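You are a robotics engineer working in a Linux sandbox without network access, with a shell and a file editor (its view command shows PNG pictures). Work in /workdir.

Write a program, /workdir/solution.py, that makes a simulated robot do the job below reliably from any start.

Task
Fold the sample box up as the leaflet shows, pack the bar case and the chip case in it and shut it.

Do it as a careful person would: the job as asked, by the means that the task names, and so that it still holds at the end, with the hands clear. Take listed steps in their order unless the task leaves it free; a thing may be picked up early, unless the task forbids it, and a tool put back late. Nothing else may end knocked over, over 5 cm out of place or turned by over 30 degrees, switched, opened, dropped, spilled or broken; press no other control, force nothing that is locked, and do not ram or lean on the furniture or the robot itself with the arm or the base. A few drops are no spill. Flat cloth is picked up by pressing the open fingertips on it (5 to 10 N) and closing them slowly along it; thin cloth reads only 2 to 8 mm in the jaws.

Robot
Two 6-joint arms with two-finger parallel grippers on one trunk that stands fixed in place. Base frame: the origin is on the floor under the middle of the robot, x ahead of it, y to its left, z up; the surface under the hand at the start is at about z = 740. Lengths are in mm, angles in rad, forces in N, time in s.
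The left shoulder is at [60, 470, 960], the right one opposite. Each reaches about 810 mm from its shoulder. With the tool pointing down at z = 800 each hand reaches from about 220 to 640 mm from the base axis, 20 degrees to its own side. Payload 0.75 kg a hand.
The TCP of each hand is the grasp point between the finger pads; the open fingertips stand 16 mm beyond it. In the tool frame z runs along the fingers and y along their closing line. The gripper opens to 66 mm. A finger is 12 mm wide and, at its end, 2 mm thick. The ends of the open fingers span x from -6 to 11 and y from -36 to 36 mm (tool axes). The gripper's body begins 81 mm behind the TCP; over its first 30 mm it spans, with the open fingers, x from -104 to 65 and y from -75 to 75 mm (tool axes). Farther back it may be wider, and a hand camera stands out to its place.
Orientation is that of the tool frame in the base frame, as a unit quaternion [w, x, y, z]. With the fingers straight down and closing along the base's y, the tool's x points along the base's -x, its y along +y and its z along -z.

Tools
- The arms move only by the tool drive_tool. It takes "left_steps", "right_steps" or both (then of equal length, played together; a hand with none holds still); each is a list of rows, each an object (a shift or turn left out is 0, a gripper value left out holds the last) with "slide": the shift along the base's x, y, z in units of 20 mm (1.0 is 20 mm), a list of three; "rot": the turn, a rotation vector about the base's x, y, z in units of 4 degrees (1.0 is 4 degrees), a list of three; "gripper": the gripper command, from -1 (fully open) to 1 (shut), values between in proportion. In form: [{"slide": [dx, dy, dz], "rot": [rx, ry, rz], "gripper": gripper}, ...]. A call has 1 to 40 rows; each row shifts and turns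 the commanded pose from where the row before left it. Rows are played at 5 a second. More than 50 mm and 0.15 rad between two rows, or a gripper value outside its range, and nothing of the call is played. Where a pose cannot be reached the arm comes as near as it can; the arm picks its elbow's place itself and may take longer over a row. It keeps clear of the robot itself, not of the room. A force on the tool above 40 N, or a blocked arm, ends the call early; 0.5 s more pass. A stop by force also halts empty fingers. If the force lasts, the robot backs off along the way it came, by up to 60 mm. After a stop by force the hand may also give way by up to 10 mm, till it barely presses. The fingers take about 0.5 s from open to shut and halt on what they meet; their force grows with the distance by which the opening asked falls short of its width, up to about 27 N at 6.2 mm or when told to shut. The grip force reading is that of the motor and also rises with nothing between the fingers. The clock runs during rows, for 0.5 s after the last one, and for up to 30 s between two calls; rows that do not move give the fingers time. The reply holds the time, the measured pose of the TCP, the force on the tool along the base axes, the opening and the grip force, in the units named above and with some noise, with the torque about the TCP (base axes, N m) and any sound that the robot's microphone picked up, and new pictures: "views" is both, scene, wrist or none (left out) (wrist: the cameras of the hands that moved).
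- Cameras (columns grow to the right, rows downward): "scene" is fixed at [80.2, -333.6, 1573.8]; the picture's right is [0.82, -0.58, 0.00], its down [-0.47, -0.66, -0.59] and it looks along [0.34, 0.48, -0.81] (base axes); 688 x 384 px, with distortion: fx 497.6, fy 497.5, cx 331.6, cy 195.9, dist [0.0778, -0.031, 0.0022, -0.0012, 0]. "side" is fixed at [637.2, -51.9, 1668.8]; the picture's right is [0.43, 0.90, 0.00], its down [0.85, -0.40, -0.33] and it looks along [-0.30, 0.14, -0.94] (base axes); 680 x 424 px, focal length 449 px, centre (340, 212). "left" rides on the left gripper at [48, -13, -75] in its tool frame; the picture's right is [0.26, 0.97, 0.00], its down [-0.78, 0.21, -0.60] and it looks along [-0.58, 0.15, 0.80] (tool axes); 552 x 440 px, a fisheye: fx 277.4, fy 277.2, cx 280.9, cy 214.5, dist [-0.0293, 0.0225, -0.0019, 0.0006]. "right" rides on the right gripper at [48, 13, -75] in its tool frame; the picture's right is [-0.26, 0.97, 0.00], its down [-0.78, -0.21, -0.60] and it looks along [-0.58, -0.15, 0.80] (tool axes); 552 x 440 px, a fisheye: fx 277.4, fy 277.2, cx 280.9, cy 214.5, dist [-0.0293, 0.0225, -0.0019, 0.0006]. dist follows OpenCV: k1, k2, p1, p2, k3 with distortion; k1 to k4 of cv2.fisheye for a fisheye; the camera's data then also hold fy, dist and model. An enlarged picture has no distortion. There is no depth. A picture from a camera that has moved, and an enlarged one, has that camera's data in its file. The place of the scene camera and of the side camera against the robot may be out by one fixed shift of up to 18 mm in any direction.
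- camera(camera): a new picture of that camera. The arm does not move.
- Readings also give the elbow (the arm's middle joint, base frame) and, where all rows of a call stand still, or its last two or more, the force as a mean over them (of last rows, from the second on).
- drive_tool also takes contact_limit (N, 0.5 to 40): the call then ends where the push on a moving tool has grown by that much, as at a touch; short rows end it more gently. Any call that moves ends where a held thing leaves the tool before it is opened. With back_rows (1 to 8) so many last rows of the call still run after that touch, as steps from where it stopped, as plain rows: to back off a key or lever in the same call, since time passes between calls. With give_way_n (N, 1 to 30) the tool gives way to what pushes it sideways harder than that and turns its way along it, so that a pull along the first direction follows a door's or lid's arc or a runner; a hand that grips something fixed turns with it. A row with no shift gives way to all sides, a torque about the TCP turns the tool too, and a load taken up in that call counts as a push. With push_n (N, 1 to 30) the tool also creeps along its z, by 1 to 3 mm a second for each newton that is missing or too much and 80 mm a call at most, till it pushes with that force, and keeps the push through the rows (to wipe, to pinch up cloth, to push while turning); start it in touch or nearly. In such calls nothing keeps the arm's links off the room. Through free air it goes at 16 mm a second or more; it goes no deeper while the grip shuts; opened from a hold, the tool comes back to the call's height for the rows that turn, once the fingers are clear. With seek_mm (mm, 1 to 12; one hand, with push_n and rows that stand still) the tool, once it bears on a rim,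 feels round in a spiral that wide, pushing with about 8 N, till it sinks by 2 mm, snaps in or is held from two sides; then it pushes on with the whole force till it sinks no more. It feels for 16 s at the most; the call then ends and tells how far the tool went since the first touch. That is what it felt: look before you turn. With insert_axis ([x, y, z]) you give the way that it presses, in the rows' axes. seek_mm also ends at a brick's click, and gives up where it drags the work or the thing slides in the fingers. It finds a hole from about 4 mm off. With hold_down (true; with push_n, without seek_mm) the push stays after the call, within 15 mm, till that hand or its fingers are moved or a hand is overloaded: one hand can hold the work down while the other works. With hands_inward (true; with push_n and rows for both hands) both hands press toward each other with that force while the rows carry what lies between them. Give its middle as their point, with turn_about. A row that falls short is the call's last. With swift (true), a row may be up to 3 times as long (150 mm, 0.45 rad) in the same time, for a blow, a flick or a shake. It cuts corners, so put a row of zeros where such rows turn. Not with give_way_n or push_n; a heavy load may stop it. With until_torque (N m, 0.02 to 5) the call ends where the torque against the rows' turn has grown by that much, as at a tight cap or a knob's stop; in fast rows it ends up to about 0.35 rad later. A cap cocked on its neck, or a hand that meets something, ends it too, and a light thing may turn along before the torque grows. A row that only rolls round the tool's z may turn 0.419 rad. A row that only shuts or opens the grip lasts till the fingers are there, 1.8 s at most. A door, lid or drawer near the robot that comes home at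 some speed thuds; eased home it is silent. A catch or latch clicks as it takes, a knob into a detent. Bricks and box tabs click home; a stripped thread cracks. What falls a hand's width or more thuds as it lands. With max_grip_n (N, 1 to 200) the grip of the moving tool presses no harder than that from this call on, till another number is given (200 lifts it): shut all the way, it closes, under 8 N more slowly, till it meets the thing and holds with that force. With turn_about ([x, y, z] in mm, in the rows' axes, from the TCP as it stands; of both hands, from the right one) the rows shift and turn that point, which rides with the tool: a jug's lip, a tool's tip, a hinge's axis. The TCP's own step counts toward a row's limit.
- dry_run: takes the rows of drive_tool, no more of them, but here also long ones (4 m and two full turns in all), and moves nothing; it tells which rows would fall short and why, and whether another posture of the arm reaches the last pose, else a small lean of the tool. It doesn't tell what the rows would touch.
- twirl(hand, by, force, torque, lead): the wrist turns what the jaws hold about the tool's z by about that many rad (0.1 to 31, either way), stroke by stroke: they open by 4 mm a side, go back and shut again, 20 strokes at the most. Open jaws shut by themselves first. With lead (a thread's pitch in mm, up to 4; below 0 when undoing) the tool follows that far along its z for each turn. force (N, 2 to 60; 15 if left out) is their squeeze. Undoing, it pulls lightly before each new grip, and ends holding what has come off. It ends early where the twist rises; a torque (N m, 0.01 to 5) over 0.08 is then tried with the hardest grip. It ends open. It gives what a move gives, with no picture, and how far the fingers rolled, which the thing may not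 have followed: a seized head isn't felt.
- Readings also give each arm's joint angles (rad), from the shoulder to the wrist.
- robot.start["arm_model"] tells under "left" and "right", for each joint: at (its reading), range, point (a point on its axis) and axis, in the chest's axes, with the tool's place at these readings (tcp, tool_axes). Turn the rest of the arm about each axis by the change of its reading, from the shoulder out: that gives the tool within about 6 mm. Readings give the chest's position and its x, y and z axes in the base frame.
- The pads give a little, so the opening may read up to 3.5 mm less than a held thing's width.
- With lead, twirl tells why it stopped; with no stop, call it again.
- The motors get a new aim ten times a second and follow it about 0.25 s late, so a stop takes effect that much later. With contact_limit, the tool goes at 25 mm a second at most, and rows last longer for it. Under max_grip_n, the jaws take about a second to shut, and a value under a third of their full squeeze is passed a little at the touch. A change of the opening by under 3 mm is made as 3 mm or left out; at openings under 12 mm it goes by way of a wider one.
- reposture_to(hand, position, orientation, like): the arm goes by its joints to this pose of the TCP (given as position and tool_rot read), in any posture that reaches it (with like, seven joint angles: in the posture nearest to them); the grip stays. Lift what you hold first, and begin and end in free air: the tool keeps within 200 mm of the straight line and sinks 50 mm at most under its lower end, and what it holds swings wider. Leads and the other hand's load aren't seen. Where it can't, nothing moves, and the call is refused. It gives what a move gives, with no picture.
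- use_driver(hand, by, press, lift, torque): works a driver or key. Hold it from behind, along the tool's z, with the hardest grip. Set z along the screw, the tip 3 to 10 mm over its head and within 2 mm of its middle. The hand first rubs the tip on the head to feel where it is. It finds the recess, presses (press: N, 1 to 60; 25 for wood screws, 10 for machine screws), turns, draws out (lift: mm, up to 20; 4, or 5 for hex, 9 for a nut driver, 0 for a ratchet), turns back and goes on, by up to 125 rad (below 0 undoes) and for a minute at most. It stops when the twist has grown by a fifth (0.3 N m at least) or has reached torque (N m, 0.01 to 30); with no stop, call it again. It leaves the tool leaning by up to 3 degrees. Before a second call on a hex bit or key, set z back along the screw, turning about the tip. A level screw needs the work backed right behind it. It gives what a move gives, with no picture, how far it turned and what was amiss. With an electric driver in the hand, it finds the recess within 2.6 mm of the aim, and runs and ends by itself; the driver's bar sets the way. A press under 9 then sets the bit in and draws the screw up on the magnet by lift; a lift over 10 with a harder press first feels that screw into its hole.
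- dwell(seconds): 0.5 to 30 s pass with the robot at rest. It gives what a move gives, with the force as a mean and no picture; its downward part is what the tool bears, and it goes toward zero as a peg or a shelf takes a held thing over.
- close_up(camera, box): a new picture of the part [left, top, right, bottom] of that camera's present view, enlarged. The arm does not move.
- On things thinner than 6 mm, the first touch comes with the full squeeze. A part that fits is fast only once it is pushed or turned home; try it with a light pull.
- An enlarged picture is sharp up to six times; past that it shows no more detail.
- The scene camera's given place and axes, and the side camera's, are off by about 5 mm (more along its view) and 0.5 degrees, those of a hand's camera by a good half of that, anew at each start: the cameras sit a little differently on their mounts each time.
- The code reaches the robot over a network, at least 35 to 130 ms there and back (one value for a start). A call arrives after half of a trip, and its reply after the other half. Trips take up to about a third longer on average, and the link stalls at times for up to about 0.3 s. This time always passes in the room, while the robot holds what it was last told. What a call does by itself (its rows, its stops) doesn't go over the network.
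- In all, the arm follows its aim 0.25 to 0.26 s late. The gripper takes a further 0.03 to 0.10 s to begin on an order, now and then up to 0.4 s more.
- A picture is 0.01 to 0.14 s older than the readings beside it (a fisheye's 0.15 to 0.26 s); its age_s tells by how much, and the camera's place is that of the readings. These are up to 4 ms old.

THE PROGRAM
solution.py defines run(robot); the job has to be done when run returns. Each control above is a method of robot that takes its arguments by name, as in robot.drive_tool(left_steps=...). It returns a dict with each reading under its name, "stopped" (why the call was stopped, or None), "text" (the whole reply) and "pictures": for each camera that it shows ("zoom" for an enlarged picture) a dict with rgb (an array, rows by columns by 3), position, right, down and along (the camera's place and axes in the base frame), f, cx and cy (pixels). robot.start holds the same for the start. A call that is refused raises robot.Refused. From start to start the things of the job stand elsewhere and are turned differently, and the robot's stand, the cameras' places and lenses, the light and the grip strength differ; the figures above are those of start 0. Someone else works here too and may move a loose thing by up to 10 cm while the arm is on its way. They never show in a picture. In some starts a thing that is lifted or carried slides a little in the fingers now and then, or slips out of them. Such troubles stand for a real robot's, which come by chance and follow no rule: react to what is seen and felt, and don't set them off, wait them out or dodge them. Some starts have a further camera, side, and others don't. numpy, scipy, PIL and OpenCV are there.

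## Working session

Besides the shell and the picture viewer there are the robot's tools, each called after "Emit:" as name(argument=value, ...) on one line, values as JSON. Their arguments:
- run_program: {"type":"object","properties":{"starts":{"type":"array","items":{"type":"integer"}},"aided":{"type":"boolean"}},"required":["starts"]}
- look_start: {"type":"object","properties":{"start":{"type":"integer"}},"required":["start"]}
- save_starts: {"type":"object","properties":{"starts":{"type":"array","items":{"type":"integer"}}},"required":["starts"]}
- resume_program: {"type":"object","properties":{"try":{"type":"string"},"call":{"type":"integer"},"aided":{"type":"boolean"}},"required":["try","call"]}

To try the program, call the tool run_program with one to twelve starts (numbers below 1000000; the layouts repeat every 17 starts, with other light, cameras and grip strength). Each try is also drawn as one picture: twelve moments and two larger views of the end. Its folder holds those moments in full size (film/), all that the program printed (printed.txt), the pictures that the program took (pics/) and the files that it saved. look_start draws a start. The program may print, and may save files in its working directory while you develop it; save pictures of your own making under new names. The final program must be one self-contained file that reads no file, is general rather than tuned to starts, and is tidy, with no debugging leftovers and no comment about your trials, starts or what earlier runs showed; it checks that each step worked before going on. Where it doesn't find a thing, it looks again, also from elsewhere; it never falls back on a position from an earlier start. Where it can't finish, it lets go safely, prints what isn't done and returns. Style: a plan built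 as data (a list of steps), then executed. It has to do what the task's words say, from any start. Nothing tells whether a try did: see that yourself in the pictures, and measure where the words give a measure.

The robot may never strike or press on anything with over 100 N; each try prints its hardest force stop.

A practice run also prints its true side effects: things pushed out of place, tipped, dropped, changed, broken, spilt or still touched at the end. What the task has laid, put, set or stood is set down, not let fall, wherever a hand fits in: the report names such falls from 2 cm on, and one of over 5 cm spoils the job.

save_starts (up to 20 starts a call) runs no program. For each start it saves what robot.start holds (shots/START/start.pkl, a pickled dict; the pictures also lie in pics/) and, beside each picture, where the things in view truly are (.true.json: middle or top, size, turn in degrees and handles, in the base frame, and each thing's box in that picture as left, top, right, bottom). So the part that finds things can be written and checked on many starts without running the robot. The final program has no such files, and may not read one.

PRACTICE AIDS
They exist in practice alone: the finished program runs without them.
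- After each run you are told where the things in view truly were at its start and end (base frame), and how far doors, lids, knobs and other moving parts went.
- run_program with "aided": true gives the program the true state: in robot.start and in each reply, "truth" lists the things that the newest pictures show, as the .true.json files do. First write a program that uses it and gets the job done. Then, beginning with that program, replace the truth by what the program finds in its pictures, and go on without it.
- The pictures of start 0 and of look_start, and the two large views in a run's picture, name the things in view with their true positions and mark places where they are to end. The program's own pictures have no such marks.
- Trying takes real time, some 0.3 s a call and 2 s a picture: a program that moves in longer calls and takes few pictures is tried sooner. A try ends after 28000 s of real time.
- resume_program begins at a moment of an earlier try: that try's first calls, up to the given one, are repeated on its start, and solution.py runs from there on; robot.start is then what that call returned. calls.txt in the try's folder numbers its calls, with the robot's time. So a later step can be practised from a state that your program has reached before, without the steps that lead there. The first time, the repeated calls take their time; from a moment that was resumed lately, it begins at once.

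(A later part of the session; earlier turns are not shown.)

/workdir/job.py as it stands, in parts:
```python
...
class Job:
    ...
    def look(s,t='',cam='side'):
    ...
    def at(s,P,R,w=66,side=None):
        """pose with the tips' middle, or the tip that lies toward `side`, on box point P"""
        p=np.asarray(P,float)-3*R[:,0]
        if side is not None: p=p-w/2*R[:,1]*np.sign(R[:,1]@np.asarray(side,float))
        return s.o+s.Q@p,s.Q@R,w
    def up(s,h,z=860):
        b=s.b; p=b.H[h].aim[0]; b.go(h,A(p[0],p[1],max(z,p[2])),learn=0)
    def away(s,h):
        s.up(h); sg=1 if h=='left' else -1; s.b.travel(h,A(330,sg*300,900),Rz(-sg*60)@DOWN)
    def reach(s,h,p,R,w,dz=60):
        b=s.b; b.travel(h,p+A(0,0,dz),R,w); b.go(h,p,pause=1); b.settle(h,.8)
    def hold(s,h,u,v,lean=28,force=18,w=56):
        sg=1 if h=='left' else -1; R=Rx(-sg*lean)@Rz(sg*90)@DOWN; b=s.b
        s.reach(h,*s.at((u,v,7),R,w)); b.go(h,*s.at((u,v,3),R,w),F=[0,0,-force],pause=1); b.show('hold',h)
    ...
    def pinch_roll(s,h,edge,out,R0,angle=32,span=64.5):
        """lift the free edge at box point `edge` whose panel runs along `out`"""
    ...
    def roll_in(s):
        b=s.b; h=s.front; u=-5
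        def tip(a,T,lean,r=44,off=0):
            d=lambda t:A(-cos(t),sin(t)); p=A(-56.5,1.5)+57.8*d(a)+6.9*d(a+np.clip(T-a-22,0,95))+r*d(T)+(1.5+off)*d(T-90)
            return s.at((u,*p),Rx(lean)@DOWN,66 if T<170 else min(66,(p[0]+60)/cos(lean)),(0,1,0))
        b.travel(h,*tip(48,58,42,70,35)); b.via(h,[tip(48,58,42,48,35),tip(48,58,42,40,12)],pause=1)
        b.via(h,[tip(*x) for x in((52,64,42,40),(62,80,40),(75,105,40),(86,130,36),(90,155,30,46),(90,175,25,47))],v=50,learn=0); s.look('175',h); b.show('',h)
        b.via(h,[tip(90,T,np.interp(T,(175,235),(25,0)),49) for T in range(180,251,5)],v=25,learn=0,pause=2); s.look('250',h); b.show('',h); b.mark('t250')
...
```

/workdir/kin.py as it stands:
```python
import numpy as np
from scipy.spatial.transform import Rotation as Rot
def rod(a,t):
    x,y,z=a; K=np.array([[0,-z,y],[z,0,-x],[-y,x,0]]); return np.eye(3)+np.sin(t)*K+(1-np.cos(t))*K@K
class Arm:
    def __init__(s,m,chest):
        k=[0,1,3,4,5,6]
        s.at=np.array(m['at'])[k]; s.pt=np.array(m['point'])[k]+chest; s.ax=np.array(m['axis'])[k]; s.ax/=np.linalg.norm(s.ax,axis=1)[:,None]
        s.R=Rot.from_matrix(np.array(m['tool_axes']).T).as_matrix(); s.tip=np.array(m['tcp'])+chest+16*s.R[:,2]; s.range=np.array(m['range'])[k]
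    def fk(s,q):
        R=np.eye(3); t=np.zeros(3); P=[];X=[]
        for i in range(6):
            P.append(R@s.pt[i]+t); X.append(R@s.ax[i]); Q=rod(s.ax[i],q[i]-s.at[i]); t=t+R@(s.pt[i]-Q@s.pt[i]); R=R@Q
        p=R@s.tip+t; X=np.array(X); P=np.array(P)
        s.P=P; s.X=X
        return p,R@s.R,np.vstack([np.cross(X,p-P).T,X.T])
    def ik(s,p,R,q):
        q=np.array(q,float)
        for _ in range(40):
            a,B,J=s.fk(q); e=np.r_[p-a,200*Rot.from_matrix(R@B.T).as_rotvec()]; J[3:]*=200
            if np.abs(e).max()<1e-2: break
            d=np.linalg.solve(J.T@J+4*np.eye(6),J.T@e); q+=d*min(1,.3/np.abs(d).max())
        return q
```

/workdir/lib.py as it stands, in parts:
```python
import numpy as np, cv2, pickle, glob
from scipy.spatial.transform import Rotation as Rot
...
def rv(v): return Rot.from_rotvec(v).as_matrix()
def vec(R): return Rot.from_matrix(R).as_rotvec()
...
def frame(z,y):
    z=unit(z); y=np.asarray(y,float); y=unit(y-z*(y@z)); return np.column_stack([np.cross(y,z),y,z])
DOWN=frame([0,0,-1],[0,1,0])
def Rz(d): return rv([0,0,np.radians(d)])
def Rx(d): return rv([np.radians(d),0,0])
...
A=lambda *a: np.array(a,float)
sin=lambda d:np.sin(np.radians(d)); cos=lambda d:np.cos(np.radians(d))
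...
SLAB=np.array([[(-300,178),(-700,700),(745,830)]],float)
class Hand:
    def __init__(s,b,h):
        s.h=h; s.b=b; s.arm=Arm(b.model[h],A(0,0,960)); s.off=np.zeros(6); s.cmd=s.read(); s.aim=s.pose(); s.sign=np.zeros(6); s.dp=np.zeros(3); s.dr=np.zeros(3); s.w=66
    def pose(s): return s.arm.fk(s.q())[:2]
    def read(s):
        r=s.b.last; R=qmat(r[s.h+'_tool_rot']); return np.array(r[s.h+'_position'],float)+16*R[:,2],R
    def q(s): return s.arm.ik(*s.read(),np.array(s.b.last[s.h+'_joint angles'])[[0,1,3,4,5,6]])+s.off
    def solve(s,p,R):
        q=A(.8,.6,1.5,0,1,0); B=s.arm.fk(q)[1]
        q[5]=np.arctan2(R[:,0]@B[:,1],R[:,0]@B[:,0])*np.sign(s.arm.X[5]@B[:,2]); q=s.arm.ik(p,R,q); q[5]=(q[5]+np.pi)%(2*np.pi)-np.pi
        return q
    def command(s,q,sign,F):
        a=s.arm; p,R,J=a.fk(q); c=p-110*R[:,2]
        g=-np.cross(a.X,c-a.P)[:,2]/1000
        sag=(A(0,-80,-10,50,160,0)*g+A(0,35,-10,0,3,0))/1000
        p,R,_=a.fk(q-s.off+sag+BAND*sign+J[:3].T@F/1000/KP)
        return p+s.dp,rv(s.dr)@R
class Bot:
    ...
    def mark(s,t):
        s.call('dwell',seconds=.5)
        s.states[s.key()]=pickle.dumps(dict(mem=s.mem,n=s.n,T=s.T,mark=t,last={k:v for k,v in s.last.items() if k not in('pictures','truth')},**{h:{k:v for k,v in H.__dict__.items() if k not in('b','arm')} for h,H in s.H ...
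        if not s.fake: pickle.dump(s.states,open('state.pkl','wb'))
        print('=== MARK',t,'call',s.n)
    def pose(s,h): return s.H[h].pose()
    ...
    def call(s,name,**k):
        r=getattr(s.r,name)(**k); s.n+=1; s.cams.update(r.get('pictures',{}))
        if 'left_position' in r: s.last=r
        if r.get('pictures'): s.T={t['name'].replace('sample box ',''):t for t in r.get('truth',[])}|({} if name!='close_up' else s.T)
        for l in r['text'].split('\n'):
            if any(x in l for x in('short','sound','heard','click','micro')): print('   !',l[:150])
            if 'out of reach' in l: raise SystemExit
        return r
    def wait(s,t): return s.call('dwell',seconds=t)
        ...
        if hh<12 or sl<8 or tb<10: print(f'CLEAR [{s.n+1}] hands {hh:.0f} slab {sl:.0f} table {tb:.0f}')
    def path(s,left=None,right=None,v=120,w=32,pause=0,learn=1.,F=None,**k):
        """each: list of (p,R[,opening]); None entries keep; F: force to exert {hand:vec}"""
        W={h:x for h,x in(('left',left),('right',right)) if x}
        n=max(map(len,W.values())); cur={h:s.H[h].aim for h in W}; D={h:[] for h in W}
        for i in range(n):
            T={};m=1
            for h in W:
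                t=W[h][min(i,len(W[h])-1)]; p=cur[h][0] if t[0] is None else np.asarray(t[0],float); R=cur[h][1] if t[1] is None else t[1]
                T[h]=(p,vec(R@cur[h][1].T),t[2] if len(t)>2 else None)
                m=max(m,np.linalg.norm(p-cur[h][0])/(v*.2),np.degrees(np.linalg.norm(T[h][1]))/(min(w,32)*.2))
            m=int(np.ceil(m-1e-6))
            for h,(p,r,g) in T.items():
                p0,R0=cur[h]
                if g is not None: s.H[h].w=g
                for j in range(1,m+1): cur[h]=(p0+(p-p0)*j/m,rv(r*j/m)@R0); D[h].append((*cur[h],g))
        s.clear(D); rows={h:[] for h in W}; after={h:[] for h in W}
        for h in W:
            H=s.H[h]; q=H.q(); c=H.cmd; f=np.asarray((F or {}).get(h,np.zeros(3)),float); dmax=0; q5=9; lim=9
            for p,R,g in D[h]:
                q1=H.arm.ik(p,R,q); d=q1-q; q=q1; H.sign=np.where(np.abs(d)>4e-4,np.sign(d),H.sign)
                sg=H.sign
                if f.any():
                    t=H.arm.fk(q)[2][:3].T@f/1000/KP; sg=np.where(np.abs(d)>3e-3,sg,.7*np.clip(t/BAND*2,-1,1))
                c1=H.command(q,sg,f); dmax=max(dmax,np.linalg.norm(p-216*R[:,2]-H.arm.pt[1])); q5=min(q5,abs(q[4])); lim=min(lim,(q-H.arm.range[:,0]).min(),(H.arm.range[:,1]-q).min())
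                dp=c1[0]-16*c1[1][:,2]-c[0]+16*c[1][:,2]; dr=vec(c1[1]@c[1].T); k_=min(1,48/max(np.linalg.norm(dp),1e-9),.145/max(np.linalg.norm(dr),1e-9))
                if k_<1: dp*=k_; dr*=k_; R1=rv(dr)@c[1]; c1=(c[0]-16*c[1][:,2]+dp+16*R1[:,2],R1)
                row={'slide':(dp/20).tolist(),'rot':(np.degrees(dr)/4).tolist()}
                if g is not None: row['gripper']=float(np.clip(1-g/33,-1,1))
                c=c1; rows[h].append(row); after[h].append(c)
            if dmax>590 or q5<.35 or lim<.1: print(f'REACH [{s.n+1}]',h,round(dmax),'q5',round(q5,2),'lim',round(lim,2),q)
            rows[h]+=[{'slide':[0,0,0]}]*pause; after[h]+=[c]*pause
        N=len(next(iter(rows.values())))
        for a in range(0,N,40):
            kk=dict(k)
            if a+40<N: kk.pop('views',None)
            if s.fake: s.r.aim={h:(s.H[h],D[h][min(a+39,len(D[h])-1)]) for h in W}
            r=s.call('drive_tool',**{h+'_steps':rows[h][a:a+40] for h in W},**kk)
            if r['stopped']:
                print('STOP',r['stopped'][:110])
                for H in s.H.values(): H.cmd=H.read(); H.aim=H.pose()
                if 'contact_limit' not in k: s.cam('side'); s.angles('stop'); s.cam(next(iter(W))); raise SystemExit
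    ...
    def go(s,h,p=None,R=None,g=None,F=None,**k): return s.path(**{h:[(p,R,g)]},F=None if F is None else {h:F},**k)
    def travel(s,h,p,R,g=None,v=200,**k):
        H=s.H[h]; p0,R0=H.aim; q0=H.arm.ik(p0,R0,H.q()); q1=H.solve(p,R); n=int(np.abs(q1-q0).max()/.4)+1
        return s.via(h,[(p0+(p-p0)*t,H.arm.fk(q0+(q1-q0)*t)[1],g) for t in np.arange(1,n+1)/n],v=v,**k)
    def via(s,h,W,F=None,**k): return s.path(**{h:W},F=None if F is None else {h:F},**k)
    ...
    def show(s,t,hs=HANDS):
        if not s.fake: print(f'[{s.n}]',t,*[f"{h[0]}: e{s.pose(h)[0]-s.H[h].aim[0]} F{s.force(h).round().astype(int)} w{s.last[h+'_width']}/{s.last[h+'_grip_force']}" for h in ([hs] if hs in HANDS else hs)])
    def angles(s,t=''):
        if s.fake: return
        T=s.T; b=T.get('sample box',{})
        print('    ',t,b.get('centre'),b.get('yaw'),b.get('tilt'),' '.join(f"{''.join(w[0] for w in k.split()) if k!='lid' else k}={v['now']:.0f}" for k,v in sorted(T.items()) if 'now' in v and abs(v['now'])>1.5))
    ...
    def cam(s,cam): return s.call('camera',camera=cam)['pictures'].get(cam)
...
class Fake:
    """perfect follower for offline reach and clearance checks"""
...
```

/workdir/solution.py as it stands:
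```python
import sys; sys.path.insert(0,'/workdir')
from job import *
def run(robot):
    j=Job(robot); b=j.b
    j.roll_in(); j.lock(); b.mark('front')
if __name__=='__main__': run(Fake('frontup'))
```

```bash
cd /workdir; python3 - <<'EOF'
s=open('lib.py').read()
a=s.index("        for a in range(0,N,40):"); e=s.index("        for h in W:\n            H=s.H[h]; H.aim=cur[h]")
s=s[:a]+'''        a=0
        while a<N:
            kk=dict(k)
            if a+40<N: kk.pop('views',None)
            if s.fake: s.r.aim={h:(s.H[h],D[h][min(a+39,len(D[h])-1)]) for h in W}
            r=s.call('drive_tool',**{h+'_steps':rows[h][a:a+40] for h in W},**kk); z=min(a+40,N)
            if r['stopped'] and 'left the tool' in r['stopped'] and not strict:
                m=re.search(r'row (\\d+)',r['stopped']); z=a+int(m[1]) if m else z; print('   (let go, going on)')
                for h in W: s.H[h].cmd=after[h][z-1]
                s.call('drive_tool',**{h+'_steps':[step(H.read(),H.cmd)[0]] for h,H in s.H.items()})
            elif r['stopped']:
                print('STOP',r['stopped'][:110])
                for H in s.H.values(): H.cmd=H.read(); H.aim=H.pose()
                if 'contact_limit' not in k: s.cam('side'); s.angles('stop'); s.cam(next(iter(W))); raise SystemExit
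                return False
            for h in W: s.H[h].cmd=after[h][z-1]
            a=z
'''+s[e:]
a=s.index("                dp=c1[0]-16*c1[1][:,2]"); e=s.index("                if g is not None: row['gripper']")
s=s[:a]+"                row,c1=step(c,c1)\n"+s[e:]
s=s.replace("class Hand:","""def step(c,c1):
    dp=c1[0]-16*c1[1][:,2]-c[0]+16*c[1][:,2]; dr=vec(c1[1]@c[1].T); k=min(1,48/max(np.linalg.norm(dp),1e-9),.145/max(np.linalg.norm(dr),1e-9))
    if k<1: dp*=k; dr*=k; R1=rv(dr)@c[1]; c1=(c[0]-16*c[1][:,2]+dp+16*R1[:,2],R1)
    return {'slide':(dp/20).tolist(),'rot':(np.degrees(dr)/4).tolist()},c1
class Hand:""")
s=s.replace("pause=0,learn=1.,F=None,**k","pause=0,learn=1.,F=None,strict=False,**k").replace("import numpy as np, cv2, pickle, glob","import numpy as np, cv2, pickle, glob, re")
open('lib.py','w').write(s)
EOF
sed -i 's/h=s.front; u=-5/h=s.front; u=-14/' job.py; python3 solution.py
```

```text
resumed from /workdir/runs/032_start13/state.pkl 157
CLEAR [161] hands 3 slab 107 table 97
=== MARK t250 call 162
CLEAR [163] hands 11 slab 107 table 91
CLEAR [167] hands 3 slab 106 table 77
CLEAR [168] hands 3 slab 108 table 94
CLEAR [169] hands 4 slab 111 table 115
=== MARK front call 170
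```

Emit:
resume_program(try="runs/032_start13", call=157, aided=true)

```text
start 13: the program ran to its end; ended at 360 s after 22 calls; force stops 0; side effects: sample box right side is still touched; picture: runs/034_start13/film.png
truly, at the start (base frame, mm): sample box middle [324.0, 120.0, 741.0], turned -2.0 degrees; bar case middle [367.0, -175.0, 748.0], turned -153.0 degrees; sample box inside top [324.0, 122.0, 743.0], turned -2.0 degrees; chip case middle [540.0, -120.0, 748.0], turned -175.0 degrees; sample box inner wall middle [320.0, -30.0, 741.0], turned to -0.0 degrees (shut 90.0, open 0.0); sample box wall top middle [321.0, 2.0, 741.0], turned to -0.0 degrees (shut 90.0, open 0.0); sample box front wall middle [322.0, 35.0, 741.0], turned to -0.0 degrees (shut 90.0, open 0.0); sample box left side middle [224.0, 123.0, 741.0], turned to -0.0 degrees (shut 90.0, open 0.0); sample box left front ear middle [221.0, 41.0, 741.0], turned to -0.0 degrees (shut 90.0, open 0.0); sample box right front ear middle [422.0, 35.0, 741.0], turned to -0.0 degrees (shut 90.0, open 0.0); sample box left back ear middle [226.0, 206.0, 741.0], turned to 0.0 degrees (shut 90.0, open 0.0); sample box back wall middle [327.0, 206.0, 741.0], turned to -0.0 degrees (shut 90.0, open 0.0); sample box right side middle [425.0, 117.0, 741.0], turned to -0.0 degrees (shut 90.0, open 0.0); sample box right back ear middle [427.0, 200.0, 741.0], turned to 0.0 degrees (shut 90.0, open 0.0); sample box left lid wing middle [243.0, 292.0, 741.0], turned to 0.0 degrees (shut 90.0, open 0.0); sample box lid middle [330.0, 286.0, 741.0], turned to -0.0 degrees (shut 90.0, open 0.0)
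truly, at the end (base frame, mm): sample box middle [367.0, 34.0, 741.0], turned -5.0 degrees; bar case middle [319.0, -342.0, 748.0], turned -90.0 degrees; sample box inside top [367.0, 36.0, 743.0], turned -5.0 degrees; chip case middle [540.0, -120.0, 748.0], turned -175.0 degrees; sample box right side middle [438.0, 28.0, 771.0], turned to 89.1 degrees (shut 90.0, open 0.0); sample box right back ear middle [414.0, 87.0, 771.0], turned to 83.2 degrees (shut 90.0, open 0.0); sample box wall top middle [362.0, -19.0, 800.0], turned to 78.7 degrees (shut 90.0, open 0.0); sample box right front ear middle [404.0, -23.0, 771.0], turned to 89.6 degrees (shut 90.0, open 0.0); sample box back wall middle [374.0, 119.0, 742.0], turned to 0.2 degrees (shut 90.0, open 0.0); sample box inner wall middle [362.0, -15.0, 772.0], turned to 100.5 degrees (shut 90.0, open 0.0); sample box front wall middle [362.0, -23.0, 771.0], turned to 89.6 degrees (shut 90.0, open 0.0); sample box left front ear middle [320.0, -15.0, 771.0], turned to 89.6 degrees (shut 90.0, open 0.0); sample box left back ear middle [330.0, 94.0, 771.0], turned to 82.8 degrees (shut 90.0, open 0.0); sample box left side middle [295.0, 40.0, 771.0], turned to 89.9 degrees (shut 90.0, open 0.0); sample box right lid wing middle [469.0, 194.0, 742.0], turned to 0.1 degrees (shut 90.0, open 0.0); sample box lid middle [382.0, 200.0, 742.0], turned to 0.0 degrees (shut 90.0, open 0.0)
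truly, parts that move: sample box inner wall turns from 90 (shut) to 0 (open) degrees: -0 at the start, -0 to 104.6 on the way, 100.5 at the end; sample box wall top turns from 90 (shut) to 0 (open) degrees: -0 at the start, -0 to 97.9 on the way, 78.7 at the end; sample box front wall turns from 90 (shut) to 0 (open) degrees: -0 at the start, -0 to 90.5 on the way, 89.6 at the end; sample box left side turns from 90 (shut) to 0 (open) degrees: -0 at the start, -0 to 90 on the way, 89.9 at the end; sample box left front ear turns from 90 (shut) to 0 (open) degrees: -0 at the start, -0 to 93.9 on the way, 89.6 at the end; sample box right front ear turns from 90 (shut) to 0 (open) degrees: -0 at the start, -0 to 90.1 on the way, 89.6 at the end; sample box left back ear turns from 90 (shut) to 0 (open) degrees: 0 at the start, 0 to 82.9 on the way, 82.8 at the end; sample box back wall turns from 90 (shut) to 0 (open) degrees: -0 at the start, -0.1 to 0.9 on the way, 0.2 at the end
resumed from /workdir/runs/032_start13/state.pkl 157
     175 [364.0, 32.0, 741.0] -3.0 0 fw=90 iw=24 lbe=83 lfe=94 ls=86 rbe=83 rfe=90 rs=91 wt=58
[161]  r: e[ 2.4 -0.8  3.2] F[-6 -9  2] w62.5/0.1
CLEAR [162] hands 3 slab 107 table 97
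   (let go, going on)
     250 [364.0, 33.0, 744.0] -3.0 2 fw=90 iw=53 lbe=83 lfe=90 ls=90 rbe=83 rfe=90 rs=91 wt=98
[164]  r: e[ 3.9  2.8 14.6] F[ -8 -13  -1] w28.6/3.6
=== MARK t250 call 165
CLEAR [166] hands 9 slab 106 table 91
     lean 8 [366.0, 35.0, 741.0] -5.0 0 fw=89 iw=77 lbe=83 lfe=90 ls=90 rbe=83 rfe=90 rs=89 wt=88
[167]  r: e[ 3.9  0.3 10.2] F[3 2 4] w18.3/12.2
     lean 16 [366.0, 35.0, 741.0] -5.0 0 fw=89 iw=102 lbe=83 lfe=90 ls=90 rbe=83 rfe=90 rs=89 wt=71
[169]  r: e[ 3.6 -0.2 10.3] F[3 3 4] w14.7/21.9
     lean 22 [366.0, 35.0, 742.0] -5.0 0 fw=89 iw=99 lbe=83 lfe=90 ls=90 rbe=83 rfe=90 rs=89 wt=68
[171]  r: e[ 4.7  3.7 10.2] F[7 8 2] w18.7/32.6
     shut [366.0, 35.0, 742.0] -5.0 0 fw=89 iw=99 lbe=83 lfe=90 ls=90 rbe=83 rfe=90 rs=89 wt=68
[173]  r: e[ 4.7  3.8 10. ] F[ 1 -1 14] w18.9/33.1
CLEAR [174] hands 0 slab 103 table 77
     back [367.0, 35.0, 741.0] -5.0 0 fw=90 iw=104 lbe=83 lfe=90 ls=90 rbe=83 rfe=90 rs=89 wt=76
[175]  r: e[ 4.4 -0.7  9.4] F[-11 -21   7] w8.8/26.3
CLEAR [176] hands 0 slab 107 table 94
CLEAR [177] hands 2 slab 111 table 115
     inner done [367.0, 34.0, 742.0] -5.0 0 fw=90 iw=101 lbe=83 lfe=90 ls=90 rbe=83 rfe=90 rs=89 wt=78
=== MARK front call 179
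```

```bash
cd /workdir
cat >> job.py <<'EOF'
    def press_top(s,lean=35,force=16):
        b=s.b; h=s.front; R=Rx(lean)@Rz(-90)@DOWN
        f=lambda z:s.at(A(0,-53,z)+5*R[:,0]*min(1,lean/15),R,56)
        s.reach(h,*f(67),dz=40); b.go(h,*f(61),F=[0,0,-force],pause=2); b.show('top',h)
    def back_up(s):
        b=s.b; h=s.back; u=0
        b.travel(h,*s.at((u,235,130),DOWN)); f=s.pinch_roll(h,(u,267.5),(0,1),DOWN,32,62.5); b.go(h,*f(8,66,8),learn=0); s.look('released',h)
        tip=lambda v,z,lean,w=52:s.at((u,v,z),Rx(-lean)@DOWN,w,(0,1,0))
        arc=lambda t,r:(56.5+r*cos(t),1.5+r*sin(t))
        b.go(h,*tip(277,5,26),pause=1); b.go(h,*tip(259,4,26),v=40,learn=0); s.look('under',h)
        b.via(h,[tip(*arc(t,r),26) for t,r in((8,200),(20,197),(35,192))],v=70,learn=0); s.look('35',h)
        W=[tip(*arc(t,r),l) for t,r,l in((50,180,26),(62,160,24),(75,152,14),(88,150,2),(100,150,-8))]
        b.via(h,W,v=90,learn=0); b.show('up'); s.look('up',h); b.wait(8)
        b.via(h,W[-2:0:-1]+[tip(*arc(52,165),28,66),tip(*arc(52,230),28,66)],learn=0); s.look('back done',h)
    def wing(s,sg,E=54):
        b=s.b; h=s.back
        def lid(E): return A(0,56.5,1.5),A(0,cos(E),sin(E)),A(0,-sin(E),cos(E))
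        def f(a,E,w=0,Et=None,ds=0,r=40):
            o,e,n=lid(E); d=A(sg*cos(a),0,0)+sin(a)*n; p=o+(58.1+66+ds)*e+A(sg*66.7,0,0)+r*d
            _,e,n=lid(Et or E); return s.at(p,frame(-e,FLIP[sg]*(cos(a)*n-A(sg*sin(a),0,0))),w)
        b.travel(h,*f(0,E,60,66,ds=100),pause=1); b.go(h,*f(0,E,60,66),pause=1); s.look('at wing',h); b.go(h,g=0,pause=3,learn=0); b.show('grip',h)
        b.via(h,[f(a,min(E+a/2,68),Et=68)[:2] for a in np.linspace(6,120,20)],learn=0); s.look('twisted',h); b.wait(3)
        b.via(h,[f(a,np.interp(a,(66,114),(E,68)),Et=68)[:2] for a in np.linspace(114,66,9)],learn=0); b.go(h,g=30,pause=1,learn=0); b.go(h,*f(66,E,30,68,ds=100),learn=0); s.look('wing',h)
    def squeeze(s,sg,E=66):
        b=s.b; h=s.back
        def f(a,B,E=E,dn=0,ds=0):
            o,e,n=A(0,56.5,1.5),A(0,cos(E),sin(E)),A(0,-sin(E),cos(E)); U=A(sg,0,0)
            pa=A(66.7+40*cos(a)+3*sin(a),40*sin(a)-3*cos(a)); m=(pa+B)/2; y=pa-B
            return s.at(o+(58.1+70+ds)*e+m[0]*U+(m[1]+dn)*n,frame(-e,FLIP2[sg]*(y[0]*U+y[1]*n)),min(66,np.linalg.norm(y)))
        B=lambda a:A(np.interp(a,(45,90,120,160),(60,52,43,31)),np.interp(a,(45,90,120,145),(-18,-12,-5,-1.5)))
        b.travel(h,*f(45,B(45),dn=-45,ds=90)); b.via(h,[f(45,B(45),dn=-45),f(45,B(45))],learn=0); s.look('nested',h)
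        W=[f(a,B(a)) for a in range(52,165,7)]
        b.via(h,W[:8],learn=0); s.look('100',h); b.via(h,W[8:],learn=0,pause=2); s.look('squeezed',h); b.show('',h); b.wait(8)
        b.via(h,W[-2:2:-1]+[f(66,B(66),dn=-30),f(66,B(66),dn=-30,ds=90)],learn=0); s.look('wing done',h)
FLIP={1:1,-1:1}; FLIP2={1:1,-1:1}
EOF
cat > solution.py <<'EOF'
import sys; sys.path.insert(0,'/workdir')
from job import *
def run(robot):
    j=Job(robot); b=j.b
    b.go('left',g=40,pause=2,learn=0); j.away('left'); j.look(); j.press_top(); j.look('seated','right'); j.up('right',880); j.hold('right',0,0,lean=18); j.look(); b.mark('seated')
    j.back_up(); b.mark('backup')
    j.wing(1); b.mark('w1'); j.squeeze(1); b.mark('s1'); j.wing(-1); b.mark('w2'); j.squeeze(-1); b.mark('wings')
if __name__=='__main__':
    run(Fake('front'))
EOF
python3 solution.py; sed -i 's/^FLIP=.*/FLIP={1:-1,-1:-1}; FLIP2={1:-1,-1:-1}/' job.py; python3 solution.py
```

```text
resumed from /workdir/runs/034_start13/state.pkl 179
CLEAR [181] hands 2 slab 193 table 95
CLEAR [182] hands 9 slab 146 table 158
=== MARK seated call 190
CLEAR [202] hands -13 slab 184 table 178
CLEAR [204] hands -7 slab 188 table 189
=== MARK backup call 205
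REACH [206] left 497 q5 1.04 lim 0.05 [ 0.4  0.4  1.4  0.4  1.2 -3. ]
REACH [207] left 497 q5 0.99 lim 0.05 [ 0.5  0.6  1.4  0.5  1.  -3. ]
REACH [208] left 497 q5 0.99 lim 0.08 [ 0.5  0.6  1.4  0.5  1.  -3. ]
REACH [209] left 518 q5 0.97 lim -1.81 [ 0.7  0.5  1.5  0.4  1.  -4.9]
=== MARK w1 call 214
REACH [219] left 468 q5 0.88 lim 0.03 [ 0.6  0.4  1.7  0.5  0.9 -3. ]
=== MARK s1 call 222
=== MARK w2 call 231
REACH [235] left 380 q5 0.69 lim -0.14 [0.8 0.2 2.  0.5 0.7 3.2]
REACH [236] left 395 q5 0.74 lim 0.0 [ 0.7  0.3  1.9  0.5  0.8 -2.8]
REACH [238] left 395 q5 0.68 lim -0.42 [ 0.6 -0.   2.1  0.5  0.9 -3.4]
=== MARK wings call 239
resumed from /workdir/runs/034_start13/state.pkl 179
CLEAR [181] hands 2 slab 193 table 95
CLEAR [182] hands 9 slab 146 table 158
=== MARK seated call 190
CLEAR [202] hands -13 slab 184 table 178
CLEAR [204] hands -7 slab 188 table 189
=== MARK backup call 205
=== MARK w1 call 214
=== MARK s1 call 221
=== MARK w2 call 230
=== MARK wings call 237
```

```bash
cd /workdir && ls && cat solution.py
```

```text
__pycache__
a.png
b.png
c.png
cal.py
cal2.py
dev.py
job.py
kin.py
lib.py
mont.py
pics
runs
shots
solution.py
start0
stiff.py
t.py
vis.py
import sys; sys.path.insert(0,'/workdir')
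from job import *
def run(robot):
    j=Job(robot); b=j.b
    b.go('left',g=40,pause=2,learn=0); j.away('left'); j.look(); j.press_top(); j.look('seated','right'); j.up('right',880); j.hold('right',0,0,lean=18); j.look(); b.mark('seated')
    j.back_up(); b.mark('backup')
    j.wing(1); b.mark('w1'); j.squeeze(1); b.mark('s1'); j.wing(-1); b.mark('w2'); j.squeeze(-1); b.mark('wings')
if __name__=='__main__':
    run(Fake('front'))
```

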